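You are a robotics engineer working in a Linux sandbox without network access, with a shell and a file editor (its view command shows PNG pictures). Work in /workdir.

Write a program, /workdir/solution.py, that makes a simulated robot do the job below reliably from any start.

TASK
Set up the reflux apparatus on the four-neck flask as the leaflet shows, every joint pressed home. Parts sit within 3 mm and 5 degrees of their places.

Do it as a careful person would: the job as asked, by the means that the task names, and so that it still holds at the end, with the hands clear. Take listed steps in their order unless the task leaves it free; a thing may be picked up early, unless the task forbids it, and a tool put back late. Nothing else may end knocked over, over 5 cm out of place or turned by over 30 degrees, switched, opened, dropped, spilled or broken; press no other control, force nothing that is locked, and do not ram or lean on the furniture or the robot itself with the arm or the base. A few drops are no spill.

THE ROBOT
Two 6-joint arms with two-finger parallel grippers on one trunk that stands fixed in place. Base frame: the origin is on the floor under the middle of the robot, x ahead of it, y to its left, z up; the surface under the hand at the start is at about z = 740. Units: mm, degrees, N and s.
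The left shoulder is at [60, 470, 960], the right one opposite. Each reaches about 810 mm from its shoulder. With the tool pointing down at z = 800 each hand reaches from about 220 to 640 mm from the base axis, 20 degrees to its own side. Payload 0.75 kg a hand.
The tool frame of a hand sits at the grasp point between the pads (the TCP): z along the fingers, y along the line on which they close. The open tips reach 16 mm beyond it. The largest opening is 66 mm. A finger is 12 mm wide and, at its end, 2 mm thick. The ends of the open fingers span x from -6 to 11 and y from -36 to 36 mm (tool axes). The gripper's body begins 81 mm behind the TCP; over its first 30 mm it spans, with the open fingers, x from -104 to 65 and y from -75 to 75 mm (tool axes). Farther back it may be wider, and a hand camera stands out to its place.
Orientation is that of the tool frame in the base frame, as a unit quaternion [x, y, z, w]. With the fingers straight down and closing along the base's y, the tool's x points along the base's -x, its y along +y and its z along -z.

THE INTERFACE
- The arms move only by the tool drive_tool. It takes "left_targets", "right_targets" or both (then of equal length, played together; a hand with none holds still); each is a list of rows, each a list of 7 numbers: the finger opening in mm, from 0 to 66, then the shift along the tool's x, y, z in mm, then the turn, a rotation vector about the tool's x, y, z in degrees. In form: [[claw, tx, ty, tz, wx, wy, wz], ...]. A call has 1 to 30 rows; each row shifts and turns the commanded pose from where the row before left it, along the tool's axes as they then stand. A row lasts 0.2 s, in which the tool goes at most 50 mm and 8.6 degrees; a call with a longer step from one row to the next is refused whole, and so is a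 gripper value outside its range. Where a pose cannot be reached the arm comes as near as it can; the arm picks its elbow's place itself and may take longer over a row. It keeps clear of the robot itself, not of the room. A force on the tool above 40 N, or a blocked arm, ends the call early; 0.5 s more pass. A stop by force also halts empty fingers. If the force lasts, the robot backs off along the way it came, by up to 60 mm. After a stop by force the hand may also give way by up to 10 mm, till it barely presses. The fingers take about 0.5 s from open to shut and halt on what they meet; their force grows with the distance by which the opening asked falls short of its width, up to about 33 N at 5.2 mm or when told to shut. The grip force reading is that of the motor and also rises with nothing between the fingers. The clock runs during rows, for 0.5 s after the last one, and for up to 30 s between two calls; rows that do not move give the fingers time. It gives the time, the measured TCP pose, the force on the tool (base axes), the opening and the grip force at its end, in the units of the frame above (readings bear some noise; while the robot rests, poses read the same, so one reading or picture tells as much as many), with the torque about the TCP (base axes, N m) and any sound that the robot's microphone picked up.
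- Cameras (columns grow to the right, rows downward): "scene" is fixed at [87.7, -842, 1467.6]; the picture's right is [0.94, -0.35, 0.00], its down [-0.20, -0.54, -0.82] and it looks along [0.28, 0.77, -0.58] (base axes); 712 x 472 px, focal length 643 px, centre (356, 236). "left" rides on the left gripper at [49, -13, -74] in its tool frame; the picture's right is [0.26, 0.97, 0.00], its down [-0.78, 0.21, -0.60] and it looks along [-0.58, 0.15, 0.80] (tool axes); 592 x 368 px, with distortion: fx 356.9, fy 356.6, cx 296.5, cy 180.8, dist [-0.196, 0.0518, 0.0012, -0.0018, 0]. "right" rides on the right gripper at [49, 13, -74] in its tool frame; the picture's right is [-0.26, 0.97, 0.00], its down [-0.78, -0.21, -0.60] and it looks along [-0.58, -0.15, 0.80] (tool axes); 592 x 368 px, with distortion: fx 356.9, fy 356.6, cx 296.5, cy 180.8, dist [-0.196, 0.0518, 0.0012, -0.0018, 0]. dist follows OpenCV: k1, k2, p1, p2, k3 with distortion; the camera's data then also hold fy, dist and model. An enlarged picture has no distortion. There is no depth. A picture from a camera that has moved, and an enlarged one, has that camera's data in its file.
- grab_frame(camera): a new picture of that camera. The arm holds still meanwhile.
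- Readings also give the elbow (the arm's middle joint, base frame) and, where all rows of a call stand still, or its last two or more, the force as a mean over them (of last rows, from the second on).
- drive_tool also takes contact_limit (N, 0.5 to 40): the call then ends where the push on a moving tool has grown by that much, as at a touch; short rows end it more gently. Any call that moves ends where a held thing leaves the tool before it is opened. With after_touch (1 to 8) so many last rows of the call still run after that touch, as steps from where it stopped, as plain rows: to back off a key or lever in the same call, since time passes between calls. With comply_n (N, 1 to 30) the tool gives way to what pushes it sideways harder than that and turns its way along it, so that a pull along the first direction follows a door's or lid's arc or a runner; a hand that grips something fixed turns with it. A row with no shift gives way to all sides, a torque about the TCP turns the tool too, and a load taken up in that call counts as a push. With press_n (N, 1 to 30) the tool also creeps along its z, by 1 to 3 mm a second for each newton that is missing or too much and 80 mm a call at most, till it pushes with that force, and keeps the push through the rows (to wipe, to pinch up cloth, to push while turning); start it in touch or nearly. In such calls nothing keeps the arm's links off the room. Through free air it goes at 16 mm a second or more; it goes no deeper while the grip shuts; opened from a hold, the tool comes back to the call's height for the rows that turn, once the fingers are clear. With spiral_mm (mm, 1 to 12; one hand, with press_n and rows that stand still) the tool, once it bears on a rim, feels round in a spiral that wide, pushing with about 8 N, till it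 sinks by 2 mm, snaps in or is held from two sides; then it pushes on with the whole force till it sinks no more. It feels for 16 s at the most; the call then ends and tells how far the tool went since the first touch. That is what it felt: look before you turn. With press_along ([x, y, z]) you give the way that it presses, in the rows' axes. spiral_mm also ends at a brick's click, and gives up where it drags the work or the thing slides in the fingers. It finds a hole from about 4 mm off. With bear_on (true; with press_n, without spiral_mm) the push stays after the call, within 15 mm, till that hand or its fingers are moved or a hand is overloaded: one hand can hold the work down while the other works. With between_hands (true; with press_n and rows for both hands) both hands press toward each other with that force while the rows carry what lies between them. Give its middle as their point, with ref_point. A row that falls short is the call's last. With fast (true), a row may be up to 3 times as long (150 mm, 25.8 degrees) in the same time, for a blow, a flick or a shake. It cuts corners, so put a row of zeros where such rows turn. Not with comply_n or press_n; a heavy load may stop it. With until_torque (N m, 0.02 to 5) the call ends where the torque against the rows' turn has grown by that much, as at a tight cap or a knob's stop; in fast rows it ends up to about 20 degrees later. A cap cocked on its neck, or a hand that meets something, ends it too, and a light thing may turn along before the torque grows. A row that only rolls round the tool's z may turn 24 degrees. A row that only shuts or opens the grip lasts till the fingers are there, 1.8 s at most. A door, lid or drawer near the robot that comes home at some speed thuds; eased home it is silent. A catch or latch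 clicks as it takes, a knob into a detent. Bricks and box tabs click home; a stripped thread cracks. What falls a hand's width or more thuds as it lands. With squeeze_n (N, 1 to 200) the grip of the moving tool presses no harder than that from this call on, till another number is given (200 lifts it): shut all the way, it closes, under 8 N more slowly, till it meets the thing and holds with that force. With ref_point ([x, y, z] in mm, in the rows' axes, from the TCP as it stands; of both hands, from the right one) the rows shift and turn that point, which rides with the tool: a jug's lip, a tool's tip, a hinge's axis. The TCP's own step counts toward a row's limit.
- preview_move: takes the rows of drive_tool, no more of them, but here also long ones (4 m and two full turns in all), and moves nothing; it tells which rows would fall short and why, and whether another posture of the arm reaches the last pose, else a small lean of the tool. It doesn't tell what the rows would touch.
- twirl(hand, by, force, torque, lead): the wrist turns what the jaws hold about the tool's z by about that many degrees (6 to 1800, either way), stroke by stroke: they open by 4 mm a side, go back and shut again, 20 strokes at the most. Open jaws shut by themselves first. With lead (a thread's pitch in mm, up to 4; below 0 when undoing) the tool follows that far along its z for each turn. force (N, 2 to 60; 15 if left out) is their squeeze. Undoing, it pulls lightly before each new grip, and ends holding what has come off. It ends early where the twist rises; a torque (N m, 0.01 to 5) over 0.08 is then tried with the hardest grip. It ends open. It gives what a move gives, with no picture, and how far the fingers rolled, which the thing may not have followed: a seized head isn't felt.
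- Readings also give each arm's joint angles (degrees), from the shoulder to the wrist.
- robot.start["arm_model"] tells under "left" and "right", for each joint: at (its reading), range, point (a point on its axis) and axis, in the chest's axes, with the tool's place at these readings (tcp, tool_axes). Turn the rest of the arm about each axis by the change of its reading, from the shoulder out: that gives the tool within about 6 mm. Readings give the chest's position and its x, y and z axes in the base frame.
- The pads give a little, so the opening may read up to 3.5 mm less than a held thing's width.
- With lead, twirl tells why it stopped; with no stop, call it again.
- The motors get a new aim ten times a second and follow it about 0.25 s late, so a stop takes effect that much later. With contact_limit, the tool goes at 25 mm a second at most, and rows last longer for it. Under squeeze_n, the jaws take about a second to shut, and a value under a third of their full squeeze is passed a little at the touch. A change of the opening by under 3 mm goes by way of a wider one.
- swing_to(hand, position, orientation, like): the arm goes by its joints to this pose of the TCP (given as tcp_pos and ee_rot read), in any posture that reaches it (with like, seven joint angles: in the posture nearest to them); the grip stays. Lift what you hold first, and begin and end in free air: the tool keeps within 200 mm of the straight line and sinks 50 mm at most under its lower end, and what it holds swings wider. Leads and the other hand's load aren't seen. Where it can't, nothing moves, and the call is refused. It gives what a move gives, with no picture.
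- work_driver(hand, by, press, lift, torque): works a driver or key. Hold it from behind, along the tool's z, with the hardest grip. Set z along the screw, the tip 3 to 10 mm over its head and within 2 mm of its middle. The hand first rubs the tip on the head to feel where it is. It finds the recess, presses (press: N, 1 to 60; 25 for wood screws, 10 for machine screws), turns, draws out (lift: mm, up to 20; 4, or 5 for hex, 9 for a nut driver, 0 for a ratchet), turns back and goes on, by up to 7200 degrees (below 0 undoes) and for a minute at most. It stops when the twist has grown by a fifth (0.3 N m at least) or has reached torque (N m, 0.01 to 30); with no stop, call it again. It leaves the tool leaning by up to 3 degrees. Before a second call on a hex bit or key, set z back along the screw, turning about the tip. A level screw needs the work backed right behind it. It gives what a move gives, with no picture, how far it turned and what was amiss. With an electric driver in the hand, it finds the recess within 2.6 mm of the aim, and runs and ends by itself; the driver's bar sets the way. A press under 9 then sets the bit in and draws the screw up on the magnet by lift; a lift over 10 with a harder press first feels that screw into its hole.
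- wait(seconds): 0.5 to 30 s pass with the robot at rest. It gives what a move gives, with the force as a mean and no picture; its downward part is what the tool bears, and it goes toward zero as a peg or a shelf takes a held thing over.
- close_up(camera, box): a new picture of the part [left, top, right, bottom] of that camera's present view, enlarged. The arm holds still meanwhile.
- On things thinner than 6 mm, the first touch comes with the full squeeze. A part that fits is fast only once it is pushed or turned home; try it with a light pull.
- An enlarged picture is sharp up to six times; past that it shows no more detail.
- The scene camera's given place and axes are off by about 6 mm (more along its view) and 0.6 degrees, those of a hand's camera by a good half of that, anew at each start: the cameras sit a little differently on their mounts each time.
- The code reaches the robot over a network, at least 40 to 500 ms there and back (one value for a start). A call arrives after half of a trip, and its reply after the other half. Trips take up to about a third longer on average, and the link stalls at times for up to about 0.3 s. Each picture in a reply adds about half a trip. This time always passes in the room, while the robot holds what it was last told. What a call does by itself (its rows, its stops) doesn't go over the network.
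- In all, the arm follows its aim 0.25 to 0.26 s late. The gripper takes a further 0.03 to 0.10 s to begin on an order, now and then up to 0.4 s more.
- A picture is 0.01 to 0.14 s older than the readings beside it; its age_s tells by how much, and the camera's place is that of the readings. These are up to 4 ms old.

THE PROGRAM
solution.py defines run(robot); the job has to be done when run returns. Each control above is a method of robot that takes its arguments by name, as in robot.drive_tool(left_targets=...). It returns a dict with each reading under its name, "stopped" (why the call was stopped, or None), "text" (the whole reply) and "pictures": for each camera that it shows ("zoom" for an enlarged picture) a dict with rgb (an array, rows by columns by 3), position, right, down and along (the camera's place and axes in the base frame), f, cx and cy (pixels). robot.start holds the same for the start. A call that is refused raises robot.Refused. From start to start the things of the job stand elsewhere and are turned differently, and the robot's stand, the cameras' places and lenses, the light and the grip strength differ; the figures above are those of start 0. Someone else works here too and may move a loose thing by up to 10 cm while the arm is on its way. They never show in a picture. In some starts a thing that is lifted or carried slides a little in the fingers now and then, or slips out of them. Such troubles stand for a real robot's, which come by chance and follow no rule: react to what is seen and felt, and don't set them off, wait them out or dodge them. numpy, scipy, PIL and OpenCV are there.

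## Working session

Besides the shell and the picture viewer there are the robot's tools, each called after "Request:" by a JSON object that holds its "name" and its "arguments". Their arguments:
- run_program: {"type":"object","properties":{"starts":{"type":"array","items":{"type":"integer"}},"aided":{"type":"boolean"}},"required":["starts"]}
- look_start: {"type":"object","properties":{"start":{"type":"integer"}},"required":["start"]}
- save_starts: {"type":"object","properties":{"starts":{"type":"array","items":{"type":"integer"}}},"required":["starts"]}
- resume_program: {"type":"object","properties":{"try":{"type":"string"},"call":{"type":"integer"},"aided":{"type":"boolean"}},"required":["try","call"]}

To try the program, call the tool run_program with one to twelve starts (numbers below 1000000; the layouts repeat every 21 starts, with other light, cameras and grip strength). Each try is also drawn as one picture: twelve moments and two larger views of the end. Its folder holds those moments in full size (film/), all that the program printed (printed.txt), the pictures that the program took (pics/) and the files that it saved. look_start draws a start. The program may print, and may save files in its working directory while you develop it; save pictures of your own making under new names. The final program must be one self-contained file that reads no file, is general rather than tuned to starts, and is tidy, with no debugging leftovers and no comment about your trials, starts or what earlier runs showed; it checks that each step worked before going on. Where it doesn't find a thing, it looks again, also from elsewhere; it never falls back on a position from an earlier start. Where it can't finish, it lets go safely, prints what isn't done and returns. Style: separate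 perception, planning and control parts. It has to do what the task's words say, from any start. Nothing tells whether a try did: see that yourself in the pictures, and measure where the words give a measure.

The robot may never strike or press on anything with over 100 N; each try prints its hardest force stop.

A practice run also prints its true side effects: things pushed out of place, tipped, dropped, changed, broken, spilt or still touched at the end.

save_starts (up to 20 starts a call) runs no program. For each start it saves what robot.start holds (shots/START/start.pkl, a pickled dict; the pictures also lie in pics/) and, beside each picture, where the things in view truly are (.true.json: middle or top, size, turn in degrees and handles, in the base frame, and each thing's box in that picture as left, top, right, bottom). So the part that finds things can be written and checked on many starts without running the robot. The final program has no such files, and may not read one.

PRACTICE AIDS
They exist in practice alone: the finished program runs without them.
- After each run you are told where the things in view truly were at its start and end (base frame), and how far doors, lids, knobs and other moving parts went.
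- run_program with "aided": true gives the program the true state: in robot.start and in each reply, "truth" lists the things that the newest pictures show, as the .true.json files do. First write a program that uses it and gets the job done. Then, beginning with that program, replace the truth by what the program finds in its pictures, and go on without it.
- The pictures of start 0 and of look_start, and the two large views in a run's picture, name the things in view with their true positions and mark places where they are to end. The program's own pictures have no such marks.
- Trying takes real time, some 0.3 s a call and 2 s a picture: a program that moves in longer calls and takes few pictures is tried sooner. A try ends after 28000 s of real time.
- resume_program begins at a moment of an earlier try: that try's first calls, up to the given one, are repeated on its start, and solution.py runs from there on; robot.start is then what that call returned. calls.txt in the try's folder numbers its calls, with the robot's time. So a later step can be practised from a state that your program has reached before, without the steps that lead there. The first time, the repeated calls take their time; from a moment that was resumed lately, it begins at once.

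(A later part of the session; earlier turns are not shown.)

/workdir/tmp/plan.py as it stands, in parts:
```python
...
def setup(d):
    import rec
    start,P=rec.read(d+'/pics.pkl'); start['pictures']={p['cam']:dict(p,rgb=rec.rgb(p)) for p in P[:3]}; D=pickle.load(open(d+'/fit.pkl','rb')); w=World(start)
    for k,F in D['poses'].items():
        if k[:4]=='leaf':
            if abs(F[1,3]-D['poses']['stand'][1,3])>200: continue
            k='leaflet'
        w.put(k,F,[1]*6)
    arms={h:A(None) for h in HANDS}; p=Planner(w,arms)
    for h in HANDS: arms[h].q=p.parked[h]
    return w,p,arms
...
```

```bash
cd /workdir && cat src/45_grasps.py src/47_planner.py
```

```text
NO_WAY = -1000.0
BACK = 45.0         # mm that a hand comes straight in, and goes straight out
HOVER = 18.0        # mm between a part's tip and its socket before it goes in


@dataclass
class Grasps:
    """Ways to hold a part. Those of one kind differ only by a turn about the part's axis."""
    holds: np.ndarray       # the tool's pose in the part's frame
    widths: np.ndarray
    merits: np.ndarray
    kinds: np.ndarray

    def __getitem__(self, index):
        return Grasps(self.holds[index], self.widths[index], self.merits[index], self.kinds[index])

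    @classmethod
    def repeated(cls, hold, width, count):
        return cls(np.tile(hold, (count, 1, 1)), np.full(count, width), np.zeros(count), np.zeros(count, int))


@cache
def grasps_of(name, fine=False):
    """All grasps across a part's axis: by height, by slant to the axis, by depth in the fingers and by turn."""
    shape, rows = PARTS[name], []
    slants = np.arange(10, 171, 10) if fine else np.array([20, 40, 55, 70, 90, 115, 140])
    for low, high, radius in shape.grips:
        heights = np.arange(high, low + 3, -2.5) if high - low < 20 else np.arange(high - 6, low + 3, -12)
        height, slant, depth = combinations(heights, np.r_[0, slants, -slants, 180], (7, 11.5))
        cosine, sine = np.cos(np.radians(slant)), np.abs(np.sin(np.radians(slant)))
        down, up = (np.minimum((16 + way * np.sign(cosine) * depth) / (np.abs(cosine) + 1e-6), 6 / (sine + 1e-6))
                    for way in (-1, 1))
        contact = np.minimum(height + up, high) - np.maximum(height - down, low)
        merit = np.minimum(contact, 14) / 9 - np.abs(height - shape.middle) / 150 - 0.7 * (depth > 10)
        merit += 0.3 * ((slant > -100) & (slant < 30)) + np.minimum(high - height + down, 20) / 12 - 1
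        rows.append(np.c_[height, slant, depth, np.full(len(height), 2 * radius), merit][contact > 6.5])
    rows = np.concatenate(rows)
    kinds, turns = combinations(np.arange(len(rows)), np.arange(0, 360, 7.5 if fine else 15))
    height, slant, depth, widths, merits = rows[kinds].T
    holds = lifted(upright(0, 0, height, turns) @ pose(about(1, 180 - slant)), -depth) @ pose(place=(-PADS[0], 0, 0))
    grasps = Grasps(holds, widths, merits, kinds)
    return grasps[hand_gaps('right', holds[:, None], widths + 4, shape.solids, 2).min((1, 2)) > -0.3]


@dataclass
class Reach:
    """How an arm takes a part from a place, or brings it there."""
    hand: str
    frame: np.ndarray       # of the part in that place
    hold: np.ndarray
    width: float
    opening: float
    posture: np.ndarray
    lift: np.ndarray        # the straight move that frees the part from the place
    merit: float
    host: str = 'stand'     # the thing that the place belongs to
    direct: bool = False    # whether the same hold brings the part home

    @property
    def tool(self):
        return self.frame @ self.hold


@dataclass
class Options:
    """Grasps of a part in places, rated for one hand with its wrist bent one way and the other."""
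    hand: str
    frames: np.ndarray
    grasps: Grasps
    lift: np.ndarray
    ratings: np.ndarray
    postures: np.ndarray
    openings: np.ndarray

    @property
    def merits(self):
        return self.ratings.max(1)

    @property
    def possible(self):
        return self.merits > NO_WAY / 2

    def plus(self, more):
        return replace(self, ratings=self.ratings + more)

    def reach(self, i):
        return Reach(self.hand, self.frames[i], self.grasps.holds[i], self.grasps.widths[i], self.openings[i],
                     self.postures[i, self.ratings[i].argmax()], self.lift, self.ratings[i].max())

    def best(self):
        return self.reach(self.merits.argmax()) if self.possible.any() else None


def turnover(name, holds):
    """The cost of bending the wrist over with a part, which may then swing in the fingers or slip from them."""
    return 0.4 + np.maximum(np.abs(carry(holds, PADS)[..., 2] - PARTS[name].middle) / 25 - 1, 0)


class Assessor:
    """Rates grasps for one hand: coming in open, and going out shut along a lift."""

    SPARES = (26, 13)       # mm by which the fingers open wider than what they hold
    BULK = np.array([(0, 62, -83, 24), (0, -62, -83, 24), (-98, 0, -111, 36), (-5, 0, -172, 42), (48, 0, -82, 15)])

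    def __init__(self, kinematics, hand, q, obstacles, slack=0.0, tried=(), unseen=Solids()):
        self.kinematics, self.hand, self.q, self.obstacles, self.slack = kinematics, hand, q, obstacles, slack
        self.unseen = unseen
        self.tried = [reach.tool for reach in tried if reach.hand == hand]
        self.tips = hand_balls(hand, 0)[:, 2] > -10

    def _bulk_gaps(self, tools, solids, far):
        return solids.distance(carry(tools, self.BULK[:, :3]), self.BULK[:, 3], far).min(-1)

    def _comfort(self, ways, openings):
        gaps = hand_gaps(self.hand, ways, openings, self.obstacles, 13).min(1)
        near, far = gaps[:, self.tips].min(1) + self.slack / 3, gaps[:, ~self.tips].min(1) + self.slack
        comfort = 2 * np.sqrt(np.clip(near / 4.5, 0, 1)) + np.clip(far / 12, 0, 1)
        return np.where(np.minimum(near, far) > 0.3, comfort, NO_WAY)

    def _arm_merits(self, ways):
        """For both bends of the wrist along ways of the tool: the merits, and the first postures."""
        kinematics = self.kinematics
        paths = kinematics.nearest(ways[:, None], kinematics.postures(ways[:, 0])[:, :, None])
        bent = np.nan_to_num(paths[..., 4] * np.sign(paths[..., :1, 4])) - Space.SINGULAR - 4
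        ease = np.minimum(kinematics.room(paths) - Space.LEAST_ROOM, bent).min(-1)
        links, space = np.full(ease.shape, -1.0), Space(kinematics, self.hand, self.obstacles, Arm.WIDEST)
        links[ease > 0] = space.arm_clearance(paths[ease > 0][:, [0, 3, 6]]).min(-1)
        travel = norm(np.nan_to_num(paths[:, :, 0]) - self.q) / 400
        merits = np.minimum(links / 20, 1) + np.minimum(ease / 15, 1) - travel
        return np.where(links > 0, merits, NO_WAY), paths[:, :, 0]

    def _staleness(self, tools):
        """How much poses of the tool are like those that were tried in vain."""
        likeness = np.zeros(len(tools))
        for tool in self.tried:
            slant, roll = (angle_between(tools[:, :3, axis], tool[:3, axis]) for axis in (2, 0))
            likeness += (norm(tools[:, :3, 3] - tool[:3, 3]) < 80) * (slant < 25) * (1.5 + 1.5 * (roll < 35))
        return likeness

    def _leaving(self, tools, widths, lift):
        """How freely a shut hand goes along the lift, and how much room it has behind."""
        rises = np.outer(np.linspace(0, 1, int(min(norm(lift) / 5, 10)) + 1) ** max(1, norm(lift) / 90), lift)
        behind = hand_gaps(self.hand, lifted(tools, -1.8 * BACK)[:, None], widths, self.obstacles, 15)
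        return self._comfort(shifted(tools[:, None], rises), widths) + behind.min((1, 2)) / 15 - 1

    def options(self, name, frames, grasps, lift):
        count, kinematics = len(grasps.holds), self.kinematics
        frames = np.broadcast_to(frames, grasps.holds.shape)
        bends, postures = np.zeros((count, 2)), np.zeros((count, 2, 6))
        tools, best, openings = frames @ grasps.holds, np.full(count, NO_WAY), np.zeros(count)
        chosen = np.nonzero(kinematics.room(kinematics.postures(tools)).max(1) > Space.LEAST_ROOM)[0]
        chosen = chosen[self._bulk_gaps(tools[chosen], self.obstacles, 1) + self.slack > 0]
        ways = np.stack([tools[chosen], *(lifted(tools[chosen], -share * BACK) for share in (0.3, 0.65, 1)),
                         *(shifted(tools[chosen], share * lift) for share in (0.3, 0.65, 1))], 1)
        bends[chosen], postures[chosen] = self._arm_merits(ways)
        trespass = np.minimum(15 - self._bulk_gaps(ways[:, [0, 3]], self.unseen, 15).min(1), 40)
        merits = bends[chosen].max(1) - trespass / 10
        good = merits > NO_WAY / 2
        merits[good] += self._leaving(tools[chosen[good]], grasps.widths[chosen[good]], lift)
        for spare in self.SPARES:
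            good = (merits > NO_WAY / 2) & (best[chosen] < merits + 3 + spare / 40)
            some, opening = chosen[good], grasps.widths[chosen[good]] + spare
            merit = merits[good] + self._comfort(ways[good, :4], opening) + spare / 40
            own = hand_gaps(self.hand, inverse(frames[some])[:, None] @ ways[good, :3], opening, PARTS[name].solids, 2)
            better = (merit > np.maximum(best[some], NO_WAY / 2)) & (own.min((1, 2)) + self.slack > 1.5)
            best[some[better]], openings[some[better]] = merit[better], opening[better]
        ratings = bends + (best - self._staleness(tools) - bends.max(1))[:, None]
        return Options(self.hand, frames, grasps, lift, ratings, postures, openings)


def shared_gaps(hand, hold, width, grasps):
    """The gaps that the other hand, taking these grasps, keeps from this one as it holds and leaves."""
    least = Assessor.SPARES[1]
    balls = [(lifted(hold, -back), hand_balls(hand, width + spare))
             for back, spare in ((0, 0), (0, least), (BACK / 3, least))]
    giver = sum((Solids.balls(b[:, :3], b[:, 3] + b[:, 4]).at(frame) for frame, b in balls), Solids())
    gaps = hand_gaps(other(hand), grasps.holds[:, None], grasps.widths, giver, 10).min((1, 2))
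    ways = np.stack([lifted(grasps.holds[gaps > 2], -back) for back in (0, BACK / 3, BACK)], 1)
    coming = hand_gaps(other(hand), ways, grasps.widths[gaps > 2] + least, giver, 10).min((1, 2))
    gaps[gaps > 2] = np.minimum(gaps[gaps > 2], coming)
    return gaps
class Surroundings:
    """What stands in the arms' way, for the world as it is known."""

    FIELD = (0.8, 0.48)     # tangents of the half angles that a hand's camera sees
    REAR = 620.0            # until the leaflet is seen, the arms keep off a whole row of sheets this far ahead
    BESIDE = ((400, 70), (500, 130))    # from how far beside the flask on the arms keep how high above the table

    def __init__(self, world, arms):
        self.world, self.arms = world, arms
        self.rng = np.random.default_rng(0)
        self.lacking = set()        # things that have not been found, and so may stand anywhere
        self.parked = {hand: self._parking(hand) for hand in HANDS}

    def _parking(self, hand):
        """A folded posture, out of the other arm's way, in which an arm hides least from the scene camera."""
        inward = 1 if hand == 'right' else -1
        postures = [np.array([inward * swing, -35.0, 125, 0, 70, 0]) for swing in (-10, 82, -45, -82)]
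        places = np.transpose(combinations((280, 400, 520), np.arange(-400, 351, 50), TABLE + np.array([20, 140, 300])))
        weights, eye = np.exp(-((places[:, 1] + 50) / 300) ** 2), self.world.eye('scene', self.postures)[:3, 3]
        screens = [arm_solids(self.world.kinematics(hand), hand, q, Arm.WIDEST) for q in postures]
        hidden = [np.average(~in_sight(places, eye, screen), weights=weights) for screen in screens]
        return postures[np.argmin(hidden + 0.008 * np.arange(len(postures)))]

    @property
    def postures(self):
        return {hand: arm.q for hand, arm in self.arms.items()}

    def room(self, without=()):
        """All that stands in the way, but for the arms and what they hold."""
        held = [name for name, holder in self.world.holders.items() if holder]
        solids = self.world.solids(self.postures, [*without, *held]) + PLATFORM + TABLETOP
        seen = 'leaflet' in self.world.anchors
        x, y = self.world.frame('leaflet')[:2, 3] if seen else (self.REAR, 0)
        for beside in (-700, 700) if seen else (-700, -280, 0, 280, 700):
            solids += SHAPES['leaflet'].solids.at(upright(x, y + beside, TABLE, 0))
        return solids + Solids(pose(place=(x + 197, 0, 1000)), (100, 1500, 1000, 0, 0))

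    def load(self, hand):
        """Balls, in the tool's frame, that cover what a hand holds."""
        loads = [np.c_[carry(self.world.local(name), SHAPES[name].balls[:, :3]), SHAPES[name].balls[:, 3]]
                 for name, holder in self.world.holders.items() if holder == hand]
        return np.concatenate([np.zeros((0, 4)), *loads])

    def arm(self, hand, loaded=True):
        """An arm, with its load or without, as it stands in the other's way."""
        kinematics, arm, load = self.world.kinematics(hand), self.arms[hand], self.load(hand)
        solids = arm_solids(kinematics, hand, arm.q, arm.width, margin=float(loaded))
        return solids + Solids.balls(carry(kinematics.forward(arm.q), load[:, :3]), load[:, 3]) if loaded else solids

    def space(self, hand, also=Solids()):
        obstacles = self.room() + self.arm(other(hand)) + also
        kinematics = self.world.kinematics(hand).admitting(self.arms[hand].q, Space.LEAST_ROOM + 1)
        return Space(kinematics, hand, obstacles, self.arms[hand].width, self.load(hand))

    def unseen(self, recede=0.0):
        """Where things may stand that were not seen: lacking ones anywhere, others on the work places beside."""
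        heights = [SHAPES[name].length + 20 if name in PARTS else 250 for name in self.lacking]
        solids = Solids(pose(place=(500, 0, TABLE)), (300, 1500, max(heights), 0, 0)) if heights else Solids()
        for side, (edge, height) in itertools.product((-1, 1), self.BESIDE) if 'stand' in self.world.anchors else ():
            place = self.world.frame('stand')[:3, 3] + (0, side * (edge + recede + 300), 0)
            solids += Solids(pose(place=place), (170, 300, height, 0, 0))
        return solids

    def route(self, hand, posture, thorough=True):
        """Corner postures of a clear way for an arm, or None."""
        ends, known = np.array([self.arms[hand].q, posture]), self.space(hand)
        spaces = (self.space(hand, self.unseen(recede)) for recede in (0, 30, 60, 100, 160))
        wary = next((space for space in spaces if space.clearance(ends).min() > -10), known)
        efforts = [(wary, 28, 130), (wary, 28, 300), (wary, 18, 300), (wary, 12, 600),
                   (wary if self.lacking else known, 12, 300)]
        routes = (Router(space, *ends, berth).search(self.rng, tries) for space, berth, tries in efforts)
        return next(filter(None, routes), None) if thorough else next(routes)

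    def stand_off(self, reach, distances):
        """The distances and postures at which a hand stops on its straight way in: far off if it can, and near."""
        kinematics, backs = self.world.kinematics(reach.hand), np.arange(BACK, max(distances) + 1, 5)
        path = [reach.posture]
        for back in backs:
            path.append(kinematics.nearest(lifted(reach.tool, -back), path[-1]))
        obstacles = self.room() + self.arm(other(reach.hand)) + self.unseen()
        space = Space(kinematics, reach.hand, obstacles, reach.opening)
        clearances = space.clearance(np.array(path[1:]))
        free = np.logical_and.accumulate((clearances > min(clearances[0] - 2, 8)) & space.steady(np.array(path[1:])))
        far = [(backs[i], path[i + 1]) for i in np.nonzero(free & np.isin(backs, distances))[0][-1:]]
< truncated lines 266-331 >
...cal(name)), self.arms[hand].width + 1

    def _carrying(self, name, options):
        """Options for a held part, of which those count less that bend the wrist over."""
        hand, hold, _ = self._in_hand(name)
        return options.plus(-turnover(name, hold) * (self.arms[hand].q[4] * np.array([1, -1]) < 0))

    def _balls(self, name, frames):
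        return carry(frames, SHAPES[name].balls[:, :3]), SHAPES[name].balls[:, 3]

    def seat(self, name):
        """The frame that a part has when it is home."""
        host, socket = SEATS[name]
        mouth = self.world.frame(host) @ SHAPES[host].sockets[socket]
        return lifted(mouth, -PARTS[name].depth) @ pose(about(2, FACINGS.get(name, 0)))

    def turn_off_seat(self, name):
        """By how many degrees a part is turned about its axis from the way that it should face."""
        return heading((inverse(self.seat(name)) @ self.world.frame(name))[:3, 0])

    def snapped_frame(self, name):
        """The seat, turned about its axis as the part stands in it."""
        return self.seat(name) @ pose(about(2, self.turn_off_seat(name)))

    def off_seat(self, name):
        """By how many mm and degrees a part lies off its seat."""
        frame, seat = self.world.frame(name), self.seat(name)
        return norm(carry(frame - seat, PARTS[name].depth * UP)), angle_between(frame[:3, 2], seat[:3, 2])

    def in_socket(self, name):
        distance, angle = self.off_seat(name)
        return distance < 12 and angle < 12

    def _loose(self, but=None):
        return [name for name in PARTS if name in self.world.anchors and not self.world.holders[name] and name != but]

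    def _sunk(self, name, host):
        """By how many mm a part's tip stands in one of a thing's sockets."""
        host_frame = inverse(self.world.frame(name)) @ self.world.frame(host)
        mouths = [carry(host_frame, mouth[:3, 3]) for mouth in SHAPES[host].sockets.values()]
        return max((z for x, y, z in mouths if np.hypot(x, y) < 8 and 0 < z < PARTS[name].depth + 5), default=0)

    def _burdened(self, name):
        """Whether a loose part rests on this one."""
        centres, radii = self._balls(name, self.world.frame(name))
        for second in self._loose(name):
            others, sizes = self._balls(second, self.world.frame(second))
            between = others[:, None] - centres
            gaps = norm(between) - radii - sizes[:, None]
            above = gaps.min() < 2 and unit(between.reshape(-1, 3)[gaps.argmin()])[2] > 0.5
            if above and second not in self.world.seated and not self._sunk(name, second):
                return True
        return False

    def way_out(self, name):
        """The straight move that frees a part from where it rests, or None."""
        frame = self.world.frame(name)
        if self._burdened(name):
            return None
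        for host in self.world.anchors:
            if host != name and not self.world.holders[host] and (sunk := self._sunk(name, host)):
                return frame[:3, 2] * (sunk + HOVER)
        bearing, lean = combinations(np.arange(0, 360, 30), (0, 25, 50))
        lifts = 35 * (about(2, bearing) @ about(1, lean))[..., 2]
        frames = shifted(frame, lifts[:, None] * np.array([0.15, 0.3, 0.65, 1])[:, None])
        gaps = self.world.solids(self.postures, [name]).distance(*self._balls(name, frames), far=8).min(-1)
        return lifts[(gaps.sum(1) - lean / 8).argmax()]

    def _picks(self, name, fine):
        """Both hands' options for picking a part up, if there is any."""
        lift = self.way_out(name)
        picks = [self._assessor(hand, name).options(name, self.world.frame(name), grasps_of(name, fine), lift)
                 for hand in HANDS if lift is not None]
        return [options for options in picks if options.possible.any()]

    def _can_pick(self, name):
        return bool(self._picks(name, False) or self._picks(name, True))

    def in_the_way(self, todo):
        """The part that has to be set aside first, so that each can be picked up in its turn; or None."""
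        for i, name in enumerate(todo):
            if self._supposing(seated=todo[:i])._can_pick(name):
                continue
            if self._can_pick(name):
                return name
            centres, radii = self._balls(name, self.world.frame(name))
            near = sorted((second for second in todo if second != name), key=lambda second: SHAPES[second].solids.at(
                self.world.frame(second)).distance(centres, radii, 300).min())
            for gone in (near[:1], near[1:2], near[:2], near[:3]):
                if gone and self._supposing(gone=gone)._can_pick(name):
                    return next(filter(self._can_pick, gone), None)
        return None

    def _at_seat(self, hand, name, frames, grasps, slack=0.0):
        lift = self.seat(name)[:3, 2] * (PARTS[name].depth + HOVER)
        return self._assessor(hand, name, slack).options(name, frames, grasps, lift)

    def _seating_ratings(self, hand, name, faced, grasps, wanted=None):
        """For each wanted grasp, taken with either bend of the wrist, how well it would bring the part home."""
        wanted = np.ones(len(grasps.kinds), bool) if wanted is None else wanted
        ratings, best_of_kind = np.full((2, len(wanted), 2), NO_WAY)
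        tried = wanted if faced else np.isin(grasps.kinds, grasps.kinds[wanted])
        ratings[tried] = self._at_seat(hand, name, self.seat(name), grasps[tried]).ratings + grasps.merits[tried, None]
        ratings = np.maximum(ratings, ratings[:, ::-1] - turnover(name, grasps.holds)[:, None])
        np.maximum.at(best_of_kind, grasps.kinds, ratings)
        return ratings if faced else best_of_kind[grasps.kinds]

    def seating(self, name, faced):
        """How the hand that holds a part brings it home, or None."""
        hand, hold, width = self._in_hand(name)
        frames = self.seat(name) @ pose(about(2, np.arange(0, 1 if faced else 360, 5)))
        options = self._at_seat(hand, name, frames, Grasps.repeated(hold, width, len(frames)), slack=2.0)
        reach = self._carrying(name, options).best()
        return reach and replace(reach, host=SEATS[name][0], direct=True)

    def _for_passing(self, name, faced, picks):
        """For each of a hand's picks, how well the other hand could take over and bring the part home."""
        grasps = grasps_of(name)
        seats = self._seating_ratings(other(picks.hand), name, faced, grasps).max(1)
        onward, takers = np.zeros(len(picks.merits)), self._some(seats, 150)
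        for i in self._some(picks.merits + picks.grasps.merits, 25):
            gaps = shared_gaps(picks.hand, picks.grasps.holds[i], picks.grasps.widths[i], grasps[takers])
            onward[i] = np.max((seats[takers] + gaps / 3)[gaps > 2], initial=0)
        return (onward + picks.grasps.merits)[:, None]

    def picking(self, name, faced, homeward=True):
        """How to pick a part up, best so that the same grasp brings it home, or else aside; or None."""
        picks = []
        for fine in (False, True):
            picks = self._picks(name, fine) or picks
            found = [options.plus(self._seating_ratings(options.hand, name, faced, options.grasps, options.possible)
                                  if homeward else self._for_resting(name, options)).best() for options in picks]
            if any(found):
                return replace(max(filter(None, found), key=lambda reach: reach.merit), direct=homeward)
        found = [options.plus(self._for_passing(name, faced, options)).best() for options in picks]
        return max(found, key=lambda reach: reach.merit, default=None)

    def still_fits(self, name, reach):
        """Whether a held part can go to its place as it now sits in the fingers."""
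        hand, hold, width = self._in_hand(name)
        step = gap(reach.tool, reach.frame @ hold)
        if norm(step[:3]) > 15 or norm(step[3:]) > 12:
            return False
        grasps = Grasps.repeated(hold, width, 1)
        options = self._assessor(hand, name, slack=3.0).options(name, reach.frame, grasps, reach.lift)
        return options.possible[0] or (norm(step[:3]) < 2.5 and norm(step[3:]) < 2.5)

    def handover(self, name, faced):
        """The giver's and the taker's reach for passing a part to the other hand in the air, or None."""
        giver, hold, width = self._in_hand(name)
        taker, grasps, room = other(giver), grasps_of(name), self.room([name])
        bends = self._seating_ratings(taker, name, faced, grasps)
        seats = bends.max(1)
        onward = np.where(seats > NO_WAY / 2, seats, grasps.merits - 4)
        some = self._some(onward, 2500)
        gaps = shared_gaps(giver, hold, width, grasps[some])
        onward = np.where(gaps > 3, onward[some] + gaps / 3, NO_WAY)
        middles = self.rng.uniform((270, -260, 860), (430, 260, 1120), (5000, 3))
        frames = lifted(pose(Rotation.random(len(middles), self.rng).as_matrix(), middles), -hold[2, 3])
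        frames = frames[room.distance(*self._balls(name, frames)).min(1) > 35]
        giving, taking = (Assessor(self.world.kinematics(hand), hand, self.arms[hand].q, room, slack)
                          for hand, slack in ((giver, 2.0), (taker, 0.0)))
        gifts = self._carrying(name, giving.options(name, frames, Grasps.repeated(hold, width, len(frames)), 0 * UP))
        a, b = combinations(self._some(gifts.merits, 150), self._some(onward, 40))
        takes = taking.options(name, frames[a], grasps[some[b]], 0 * UP).plus((bends - seats[:, None])[some[b]])
        for i in self._some(gifts.merits[a] + takes.merits + onward[b], 60):
            gift, take = (replace(reach, opening=reach.width + Assessor.SPARES[1])
                          for reach in (gifts.reach(a[i]), takes.reach(i)))
            if self._links_clear(gift, take) and self._links_clear(take, gift):
                return gift, replace(take, direct=seats[some[b[i]]] > NO_WAY / 2)
        return None

    def _links_clear(self, moving, resting):
        """Whether the links of an arm that comes or goes straight keep clear of the other arm."""
        kinematics = self.world.kinematics(moving.hand)
        path = kinematics.nearest(lifted(moving.tool, [0, -BACK]), moving.posture)
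        standing = arm_solids(self.world.kinematics(resting.hand), resting.hand, resting.posture, resting.opening)
        return Space(kinematics, moving.hand, standing, moving.opening).arm_clearance(path).min() > 10

    def _table_places(self, name):
        """Free places for a part, standing or lying on the table, and their merits."""
        shape, around = PARTS[name], self.world.solids(self.postures, [name])
        x, y, yaw, roll, fall = self.rng.uniform((-150, -310, 0, 0, 0), (130, 320, 360, 360, 9), (6000, 5)).T
        tilt = self.rng.choice([90, 0] if name != 'thermometer' else [90], len(x))
        frames = lifted(upright(x, y, 0, yaw) @ pose(about(1, tilt) @ about(2, roll)), -shape.middle)
        steady = np.where(tilt, 1 - fall / 4, 2 if shape.length < 100 else -1)
        for rolls in ([0], np.arange(0, 360, 45)):
            frames = (frames[:400 if len(rolls) > 1 else None, None] @ pose(about(2, rolls))).reshape(-1, 4, 4)
            tilt, fall, steady = (np.repeat(some, len(rolls))[:len(frames)] for some in (tilt, fall, steady))
            centres, radii = self._balls(name, frames)
            frames[:, 2, 3] = np.where(tilt, frames[:, 2, 3] - (centres[..., 2] - radii).min(1) + fall, 0)
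            free = around.distance(*self._balls(name, self.world.frame('stand') @ frames)).min(1)
            good = (free > 20) & (centres[..., 0].min(1) > -165) & (np.abs(centres[..., 1]).max(1) < 330)
            frames, tilt, fall, steady, free = (some[good] for some in (frames, tilt, fall, steady, free))
        return self.world.frame('stand') @ frames, free / 50 + steady

    def _rests(self, name, origin):
        """Free places for a part, best away from where it came from: their hosts, frames and merits."""
        frames, merits = self._table_places(name)
        hosts = ['stand'] * len(frames)
        for host, place in CUPS.get(PARTS[name].foot, ()):
            if host in self.world.anchors:
                turned = self.world.frame(host) @ upright(*place, np.arange(0, 360, 10))
                free = self.world.solids(self.postures, [name, host]).distance(*self._balls(name, turned)).min(1)
                hosts, frames = hosts + [host] * len(turned), np.r_[frames, turned]
                merits = np.r_[merits, np.where(free > 15, free / 50 + 4, NO_WAY)]
        middles = carry(frames, PARTS[name].middle * UP)[:, :2]
        merits -= 20 * (norm(middles - carry(origin, PARTS[name].middle * UP)[:2]) < 60)
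        for second in ['stand', *self._loose(name)]:
            apart = norm(middles - carry(self.world.frame(second), SHAPES[second].middle * UP)[:2])
            merits -= np.maximum((190 if second == 'stand' else 130) - apart, 0) / 20
        return hosts, frames, merits - np.abs(middles[:, 1] - self.seat(name)[1, 3]) / 200

    def _at_rests(self, hand, name, frames, hold, width):
        lift = UP * (min(PARTS[name].depth, 70) + HOVER)
        grasps = Grasps.repeated(hold, width, len(frames))
        return self._assessor(hand, name, slack=1.0).options(name, frames, grasps, lift)

    def _for_resting(self, name, picks):
        """For each of a hand's picks, how well it could set the part down elsewhere."""
        _, frames, merits = self._rests(name, self.world.frame(name))
        onward = np.full(len(picks.merits), -30.0)
        for i in self._some(picks.merits + picks.grasps.merits, 16):
            options = self._at_rests(picks.hand, name, frames, picks.grasps.holds[i], picks.grasps.widths[i])
            onward[i] = np.sort(np.r_[[-25.0] * 4, np.maximum(options.merits + merits, -25)])[-4:].mean()
        return (onward + picks.grasps.merits)[:, None]

    def resting(self, name, todo, faced, origin):
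        """How the hand that holds a part sets it down, best where it can be taken straight home from; or None."""
        hand, hold, width = self._in_hand(name)
        hosts, frames, merits = self._rests(name, origin)
        options = self._carrying(name, self._at_rests(hand, name, frames, hold, width))
        middles = carry(frames, PARTS[name].middle * UP)[:, :2]
        merits, first = merits + options.merits, None
        for _ in range(6):
            if merits.max(initial=NO_WAY) < NO_WAY / 2:
                break
            i = merits.argmax()
            reach = replace(options.reach(i), host=hosts[i], merit=merits[i])
            later = self._supposing(seated=todo[:todo.index(name)], placed={name: frames[i]}).picking(name, faced)
            if later and later.direct:
                return replace(reach, direct=True)
            first = first or reach
            merits[norm(middles - middles[i]) < 70] = NO_WAY
        return first
```

```bash
cd /workdir && . ./env.sh && cat tmp/plan.py && ( python3 tmp/plan.py $(ls -d runs/*/fit.pkl | sed 's#/fit.pkl##' | head -12) > tmp/plan_a.log 2>&1 & ) ; sed -n 84,152p src/47_planner.py
```

```text
import sys; sys.path.insert(0,'/workdir/dev')
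from load import *
class A:
    def __init__(s,q): s.q=q; s.width=66.
def setup(d):
    import rec
    start,P=rec.read(d+'/pics.pkl'); start['pictures']={p['cam']:dict(p,rgb=rec.rgb(p)) for p in P[:3]}; D=pickle.load(open(d+'/fit.pkl','rb')); w=World(start)
    for k,F in D['poses'].items():
        if k[:4]=='leaf':
            if abs(F[1,3]-D['poses']['stand'][1,3])>200: continue
            k='leaflet'
        w.put(k,F,[1]*6)
    arms={h:A(None) for h in HANDS}; p=Planner(w,arms)
    for h in HANDS: arms[h].q=p.parked[h]
    return w,p,arms
def desc(r):
    z=r.hold[:3,2]; a=angle_between(z,-UP)*(1 if r.hold[2,0]<0 else -1); return '%s h%.0f a%.0f m%.1f'%(r.hand[0],(r.hold[2,3]+7*z[2]),a,r.merit)
if __name__=='__main__':
  for d in sys.argv[1:]:
    w,p,arms=setup(d); t0=time.process_time(); out=[]; todo=list(SEATS); check=True
    for it in range(14):
        if not todo: break
        aside=p.in_the_way(todo) if check else None; check=bool(aside); name=aside or todo[0]
        faced=name in FACINGS; r=p.picking(name,faced,not aside); o=name[:4]+' '
        if r is None: out.append(o+'NOPICK'); w.put(name,p.seat(name),[1]*6); todo.remove(name); continue
        origin=r.frame; show=not r.direct; o+=desc(r)
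        for i in range(4):
            w.put(name,inverse(r.hold),[1]*6,r.hand); arms[r.hand].q=r.posture; arms[r.hand].width=r.width-1; arms[other(r.hand)].q=p.parked[other(r.hand)]; arms[other(r.hand)].width=66
            s=None if aside else p.seating(name,faced)
            if s: o+='/%.1f'%s.merit; todo.remove(name); break
            h=None if aside else p.handover(name,faced)
            if not(h and h[1].direct):
                s=p.resting(name,todo,faced,origin)
                if s and (s.direct or not h): o+=' REST %s %s %s %s'%(s.host,s.frame[:2,3].round(),round(s.frame[2,2]),s.direct); break
            if not h: o+=' STUCK'; break
            r=h[1]; o+=' >>'+desc(r)
        if show: out.append(o)
        if s: w.put(name,s.frame,[1]*6)
        else: break
        for h in HANDS: arms[h].q=p.parked[h]; arms[h].width=66
    print(d[-4:],round(time.process_time()-t0),todo,' | '.join(out),flush=True)
        far = [(backs[i], path[i + 1]) for i in np.nonzero(free & np.isin(backs, distances))[0][-1:]]
        return far + [(BACK, path[1])]

    def sweep(self, reach):
        """An arm as it will stand when it has put a part down, and when it has drawn back."""
        kinematics = self.world.kinematics(reach.hand)
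        path = kinematics.nearest(lifted(reach.tool, [0, -BACK]), reach.posture)
        return sum((arm_solids(kinematics, reach.hand, q, reach.opening) for q in path), Solids())

    def viewpoints(self, hand, points, about_things=(), doubt=np.eye(3), also=Solids(), nearest=230.0):
        """Postures, the best first, from which a hand's camera sees the points and lessens a doubt most."""
        count, kinematics, arm, middle = 1500, self.world.kinematics(hand), self.arms[hand], points.mean(0)
        bearing, dip, roll, aside, over, away = self.rng.uniform(
            (-180, 0, -180, -0.15, -0.25, nearest), (180, 80, 180, 0.15, -0.05, nearest + 250), (count, 6)).T
        turns = about(2, bearing) @ about(1, 90 + dip) @ about(2, np.where(np.arange(count) % 3, roll / 4 - 90, roll))
        sights = np.einsum('nij,nj->ni', turns, unit(np.c_[aside, over, np.ones(count)]))
        eyes = pose(turns, middle - away[:, None] * sights)
        q = kinematics.postures(eyes @ inverse(self.world.mount(hand))).reshape(-1, 6)
        space = self.space(hand, also + self.unseen())
        q = q[(kinematics.room(q) > 10) & space.steady(q)]
        q = q[space.clearance(q) > 25]
        eyes = kinematics.forward(q) @ self.world.mount(hand)
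        places, seen = eyes[:, :3, 3], carry(inverse(eyes), points).reshape(-1, 3)
        shown = (np.abs(seen[:, :2]) < seen[:, 2:] * self.FIELD).all(1)
        shown &= in_sight(seen, np.zeros(3), finger_solids(hand, Arm.WIDEST).at(inverse(self.world.mount(hand))))
        screens = self.world.solids(self.postures, about_things) + self.arm(other(hand), loaded=False)
        shown &= in_sight(np.tile(points, (len(q), 1)), np.repeat(places, len(points), 0), screens, clear=3)
        along = unit(middle - places)
        gain = 8 * (np.eye(3) - along[:, :, None] * along[:, None]) / np.trace(doubt)
        left = np.trace(np.linalg.solve(np.eye(3) + doubt @ gain, doubt), axis1=1, axis2=2) / np.trace(doubt)
        merits = 3 * (shown.reshape(-1, len(points)).mean(1) - left)
        merits -= norm(middle - places) / 400 + norm(q - arm.q) / 300
        return [(merits[i], hand, q[i]) for i in np.argsort(-merits)[:4]]


class Planner(Surroundings):
    """Chooses the part to move next, and the hand, the grasp and the place for it."""

    def __init__(self, world, arms):
        super().__init__(world, arms)
        self.tried = []     # the reaches that were made since a part last came home

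    def _supposing(self, seated=(), gone=(), placed=None):
        """A planner for the world with some parts home, taken away or placed elsewhere."""
        planner = copy.copy(self)
        planner.world = copy.deepcopy(self.world)
        for name in seated:
            planner.world.put(name, planner.seat(name), np.ones(6))
        for name in gone:
            planner.world.forget(name)
        for name, frame in (placed or {}).items():
            planner.world.put(name, frame, np.ones(6))
        return planner

    def _some(self, merits, count):
        """The indices of a varied choice among the good ones."""
        order = np.argsort(-merits - self.rng.uniform(0, 1.5, len(merits)))[:count]
        return order[merits[order] > NO_WAY / 2]

    def _assessor(self, hand, name, slack=0.0):
        beside = arm_solids(self.world.kinematics(other(hand)), other(hand), self.parked[other(hand)], Arm.WIDEST)
        return Assessor(self.world.kinematics(hand), hand, self.arms[hand].q, self.room([name]) + beside, slack,
                        self.tried, self.unseen())

    def _in_hand(self, name):
        hand = self.world.holders[name]
        return hand, inverse(self.world.local(name)), self.arms[hand].width + 1

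    def _carrying(self, name, options):
```

```bash
cd /workdir && sed -n 1,330p src/70_job.py
```

```text
class Mover:
    """Moves the arms through the room, and looks at things from where they are best seen."""

    def __init__(self, robot):
        self.body = Body(robot)
        self.arms, self.watch = self.body.arms, Watch(self.body)
        self.world = self.watch.world
        self.planner = Planner(self.world, self.arms)

    def frame(self, name):
        return self.world.frame(name, self.watch.postures)

    def tool(self, hand):
        return self.world.kinematics(hand).forward(self.arms[hand].q)

    def held(self, hand):
        return next((name for name, holder in self.world.holders.items() if holder == hand), None)

    def _reach(self, hand, posture, thorough=True):
        """Whether a free way leads to a posture. An arm that goes astray on it takes another from there."""
        for left in (2, 1, 0):
            route = self.planner.route(hand, posture, thorough)
            if route is None:
                return False
            try:
                self.arms[hand].travel(route[1:], 0.7 if self.held(hand) else 1.0)
                return True
            except Astray:
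                if not left:
                    raise
        return False

    def go(self, hand, posture):
        if not self._reach(hand, posture):
            raise Setback(f'the {hand} arm finds no free way')

    def line(self, hand, tool, **options):
        self.arms[hand].line(self.world.kinematics(hand), tool, **options)

    def park(self, hand):
        if np.abs(self.arms[hand].q - self.planner.parked[hand]).max() > 4:
            self.go(hand, self.planner.parked[hand])

    def overview(self):
        """Views of the whole work place from the scene camera, with the arms out of its way."""
        for hand in HANDS:
            if not self.held(hand):
                self.park(hand)
        return self.watch.overview()

    def open_wide(self, hand):
        if self.arms[hand].claw < Arm.WIDEST and self.planner.space(hand).clearance(self.arms[hand].q) > 22:
            self.arms[hand].grip(Arm.WIDEST)

    def look_at(self, points, hands=HANDS, margin=30.0, **wishes):
        """A list with one view of the points from a free hand; it is empty if none gets to see them."""
        offers = [offer for hand in hands if not self.held(hand)
                  for offer in self.planner.viewpoints(hand, points, **wishes)]
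        for _, hand, posture in sorted(offers, key=lambda offer: -offer[0])[:4]:
            self.open_wide(hand)
            if self._reach(hand, posture, thorough=False):
                self.open_wide(hand)
                return [self.watch.take(hand, points, margin)]
        return []

    def look_at_facing(self, name, also=Solids()):
        """A list with a view that shows which way a part faces; it is empty if that is sure or does not matter."""
        if name not in FACINGS or self.world.turn_doubt(name, self.watch.postures) < 1.3:
            return []
        frame, marks = self.frame(name), SHAPES[name].mark_points
        doubt = np.outer(frame[:3, 0], frame[:3, 0]) + 0.02 * np.eye(3)
        return self.look_at(carry(frame, marks[marks[:, 1] > 0] + 6 * Y_AXIS), margin=60, doubt=doubt, also=also)

    def _unknown_side(self, place, views):
        """A doubt that is largest in the direction in which the views tell least about a place."""
        knowledge = 0.1 * np.eye(3)
        for view in views:
            eye = self.world.eye(view.picture.camera, view.postures)
            if view.picture.shows(carry(inverse(eye), place), 20):
                along = unit(place - eye[:3, 3])
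                knowledge += np.eye(3) - np.outer(along, along)
        return np.linalg.inv(knowledge)

    def _sweep(self):
        """Places on the table that together cover the work place."""
        middle = self.world.frame('stand')[:3, 3] if 'stand' in self.world.anchors else np.array([430, -50, TABLE])
        return [middle + (x, y, 50) for x, y in ((0, 200), (0, -180), (40, 40), (-40, -60), (-120, 150), (100, -200))]

    def survey(self):
        """Looks the work place over from above, and finds all things of the job."""
        self.planner.lacking = set(SHAPES)
        views = self.watch.first_views() + self.overview()
        for _ in range(3):
            places = self._sweep()
            for hand, turn in (('left', (0, 2, 4, 0)), ('right', (1, 3, 5, 1))):
                for i in turn:
                    area = places[i] + np.transpose(combinations((-120, 0, 120), (-170, 0, 170), 0))
                    views += self.look_at(area, [hand], 300, doubt=self._unknown_side(places[i], views), nearest=330)
                self.park(hand)
            self.watch.take_stock(views)
            if 'stand' in self.world.anchors:
                return self.find([name for name in SHAPES if name != 'stand'], views, located=True)
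        raise Setback('the flask is not to be seen')

    def find(self, names, views, located=False):
        """Looks for things from ever new places, until it is sure where they are."""
        leads = {name: [carry(self.frame(name), SHAPES[name].middle * UP)] * 2 if name in self.world.anchors else []
                 for name in names}
        looks = dict.fromkeys(names, 0)
        while True:
            for name in names if not located else ():
                self.watch.recognise(name, views)
            located = False
            self.planner.lacking = {name for name in PARTS if name not in self.world.anchors}
            names = [name for name in names if not self.watch.settles(name, views)
                     and looks[name] < (12 if name in self.planner.lacking else 3)]
            if not names:
                break
            name = min(names, key=looks.get)
            fresh = self._look_for(name, leads[name], looks[name], views)
            looks[name] += 1
            self.watch.absorb(fresh)
            views = views + fresh
        if self.planner.lacking:
            raise Setback(f"the {' and the '.join(sorted(self.planner.lacking))} cannot be found")

    def _look_for(self, name, leads, looks, views):
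        """New views of where a thing is thought to be, was last, is hinted at, or might be."""
        if name in self.world.anchors:
            points, margin = self.watch.marks_of(name), 60
        elif name == 'leaflet':
            points, margin = self.world.frame('stand')[None, :3, 3] + (200, -100, 130), 400
        else:
            hints = Search(self.world, views).hints(name)
            places = [*leads, *hints[:2], *hints[:1], *self._sweep()]
            points, margin = places[looks % len(places)][None], 140
        doubt = self._unknown_side(points.mean(0), views[-3:])
        fresh = self.look_at(points, margin=margin, about_things=[name], doubt=doubt, nearest=200 + margin / 2)
        return fresh if looks % 2 else fresh + [self.watch.take('scene', points, margin)]


class Handler(Mover):
    """Picks parts up, passes them from hand to hand and puts them in their places, by eye and by feel."""

    STAND_OFF = (130.0, 100.0, 75.0)
    NUDGED = (2, 2, 1, 1.5, 1.5, 2)                 # what may have happened to a part that stands loose
    STIRRED = (5, 5, 4, 7, 7, 7)
    GRIPPED = (1.5, 0.5, 1.5, 0.7, 2.5, 0.7)        # to a part as the fingers close, in the tool's axes
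    SLID = [(1.5, 0.2, 1.5, 0.2, 1.5, 0.2), (6, 1, 6, 1, 10, 1)]
    ROLLED = (0, 0, 0, 0, 0, 3)                     # in its own axes
    RELEASED = (1, 1, 1.5, 1, 1, 3)

    def __init__(self, robot):
        super().__init__(robot)
        self.unmoved = set()    # things that were doubted since the last grasp, but were found in their places

    def _pivot(self, name):
        """The tool's axes, at the point of a part's axis that lies between the pads."""
        hold = inverse(self.world.local(name))
        return pose(hold[:3, :3], carry(hold, PADS)[2] * UP)

    def _track(self, name, views, spreads, pivot, least=0.0):
        """Follows a thing into new views, allowing for ever larger moves; tells whether they show it."""
        before = best = self.world.estimate
        fidelity = 0.0
        for spread in spreads:
            self.world.estimate = before
            self.world.loosen(name, spread, pivot)
            self.world.loosen(name, self.ROLLED)
            self.watch.absorb(views, name)
            evidence = self.watch.evidence(name, views)
            if evidence.confirms and evidence.fidelity > max(fidelity + 0.03, least):
                best, fidelity = self.world.estimate, evidence.fidelity
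            if fidelity > 0.76:
                break
        self.world.estimate = best
        return fidelity > 0

    def check_table(self, views, trusted=()):
        """Finds again those loose things that the views leave in doubt; tells whether there were any."""
        doubted = {name: self.watch.marks_of(name) for name in self.world.anchors
                   if name not in ('stand', 'leaflet', *self.world.seated, *trusted)
                   and not self.world.holders[name] and self.watch.evidence(name, views).denies}
        if doubted:
            self.find(list(doubted), views)
        self.unmoved |= {name for name, marks in doubted.items()
                         if name in self.world.anchors and norm(self.watch.marks_of(name) - marks).max() < 8}
        return bool(doubted)

    def _sight(self, name, hand):
        """Makes sure from a hand's camera, and from the scene's if need be, that a part is where it was."""
        pivot, views = pose(place=PARTS[name].middle * UP), []
        for camera, spreads, least in ((hand, [self.NUDGED], 0.66), ('scene', [self.NUDGED, self.STIRRED], 0.55)):
            views.append(self.watch.take(camera, self.watch.marks_of(name), 60))
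            if self._track(name, views, spreads, pivot, least):
                return views
        if not self.world.holders[name]:
            self.find([name], views + self.watch.overview())
        raise Setback(f'the {name} was not where it had been')

    def _approach(self, name, reach):
        """Brings an open hand up to a part by sight, and stops short of it."""
        hand, arm = reach.hand, self.arms[reach.hand]
        if not self.held(other(hand)):
            self.park(other(hand))
        self.open_wide(hand)
        stops = self.planner.stand_off(reach, self.STAND_OFF)
        if self.planner.space(hand).clearance(stops[0][1]) < 8:
            arm.grip(reach.opening)
        self.go(hand, stops[0][1])
        if arm.claw != reach.opening:
            arm.grip(reach.opening)
        for i, (back, _) in enumerate(stops):
            if i:
                self.line(hand, lifted(self.frame(name) @ reach.hold, -back))
            views = self._sight(name, hand)
            step = gap(reach.tool, self.frame(name) @ reach.hold)
            if not self.world.holders[name]:
                if self.check_table(views, self.unmoved) or norm(step[:3]) > 6 or norm(step[3:]) > 5:
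                    raise Setback(f'things near the {name} may have moved')
        self.unmoved = set()

    def _grasp(self, name, reach):
        hand, arm = reach.hand, self.arms[reach.hand]
        self._approach(name, reach)
        tool = self.frame(name) @ reach.hold
        try:
            self.line(hand, lifted(tool, -8), pace=8)
            arm.edge(self.world.kinematics(hand), lifted(tool, -3), PADS)
            arm.settle(self.world.kinematics(hand), tool, PADS)
            local = inverse(self.tool(hand)) @ self.frame(name)
            arm.grip(0)
            if not -4.5 < arm.width - reach.width < 2.5:
                raise Setback(f'the fingers closed to {arm.width:.0f} mm, not on the {name}')
        except Setback:
            self._withdraw(hand, reach.opening)
            raise
        self.world.put(name, centred(local), (0.2, 0.2, 0.2, 0.1, 0.1, 5), hand)
        self.world.loosen(name, self.GRIPPED, self._pivot(name))

    def _withdraw(self, hand, opening):
        self.arms[hand].relax()
        self.arms[hand].grip(opening)
        self.line(hand, lifted(self.tool(hand), -BACK), pace=8)

    def _let_go(self, name, reach):
        self.world.put(name, self.frame(name), self.RELEASED)
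        self._withdraw(reach.hand, reach.opening)

    def check_hold(self, name, near=()):
        """Finds how a part sits in the fingers, and how it stands to some points nearby."""
        hand = self.world.holders[name]
        if self.arms[hand].empty:
            raise Setback(f'the {name} slipped from the fingers')
        points = np.r_[self.watch.marks_of(name), np.reshape(near, (-1, 3))]
        views = [self.watch.take(hand), self.watch.take('scene', points)]
        for looks in range(3):
            if looks:
                views += self.look_at(points, about_things=[name], doubt=self._unknown_side(points.mean(0), views))
            if self._track(name, views, self.SLID, self._pivot(name)):
                return views
        for frame in Search(self.world, views).candidates(name, 3.0):
            if norm(carry(inverse(frame), self.tool(hand)[:3, 3])[:2]) < 25:
                self.world.put(name, inverse(self.tool(hand)) @ frame, Watch.FOUND[True], hand)
                self.world.fit(name, views)
                break
        raise Setback(f'the {name} has shifted in the fingers')

    def pick(self, name, reach):
        self._grasp(name, reach)
        self.line(reach.hand, shifted(self.tool(reach.hand), reach.lift), pace=6, free=False)
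        self.body.popped = False
        self.check_hold(name)

    def press(self, name, reach):
        """Takes hold of a part that stands loose in its socket, and presses it home."""
        self._grasp(name, reach)
        try:
            Lowering(self, name, reach).press()
        finally:
            self._let_go(name, reach)

    def hand_over(self, name, gift, take):
        self.park(take.hand)
        self.go(gift.hand, gift.posture)
        self.check_hold(name)
        self._grasp(name, take)
        self._withdraw(gift.hand, gift.opening)
        self.check_hold(name)

    def put(self, name, reach, home):
        """Lowers a part into a place and lets go of it; one that goes home is pressed until it snaps."""
        hand, lowering = reach.hand, Lowering(self, name, reach)
        self.park(other(hand))
        self.go(hand, self.world.kinematics(hand).nearest(lowering.tool(lowering.top), reach.posture))
        self._take_aim(name, reach, lowering)
        self.body.snapped = False
        try:
            lowering.descend()
            if home:
                lowering.press()
            else:
                lowering.set_down()
        finally:
            if self.arms[hand].empty or self.body.snapped or lowering.offset()[0] < 10:
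                self._let_go(name, reach)
            else:
                self.line(hand, lowering.tool(lowering.top), pace=6, free=False)

    def _take_aim(self, name, reach, lowering):
        """Looks at a held part and at its place until it is sure how the one lies to the other."""
        mouth, before = lowering.frame(lowering.depth)[:3, 3], self.world.estimate
        views, swept = self.check_hold(name, mouth), self.planner.sweep(reach)
        for enough in (0.05, 0.4, np.inf):
            doubt, fresh = lowering.doubt(), []
            if np.trace(doubt) > enough:
                points = np.r_[[mouth + 3 * lowering.way], carry(self.frame(name), np.outer((0, 15, 30), UP))]
                doubt += 1.5 * np.trace(doubt) * np.outer(lowering.way, lowering.way)
                fresh = self.look_at(points, margin=50, about_things=[name], doubt=doubt, also=swept)
            elif reach.host == SEATS[name][0]:
                fresh = self.look_at_facing(name, swept)
            if fresh:
                views, self.world.estimate = views + fresh, before
                if not self._track(name, views, self.SLID, self._pivot(name)):
                    raise Setback(f'the views of the {name} do not agree')
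        if not self.planner.still_fits(name, reach):
            raise Setback(f'the {name} sits otherwise in the fingers than it did')


def centred(local):
```

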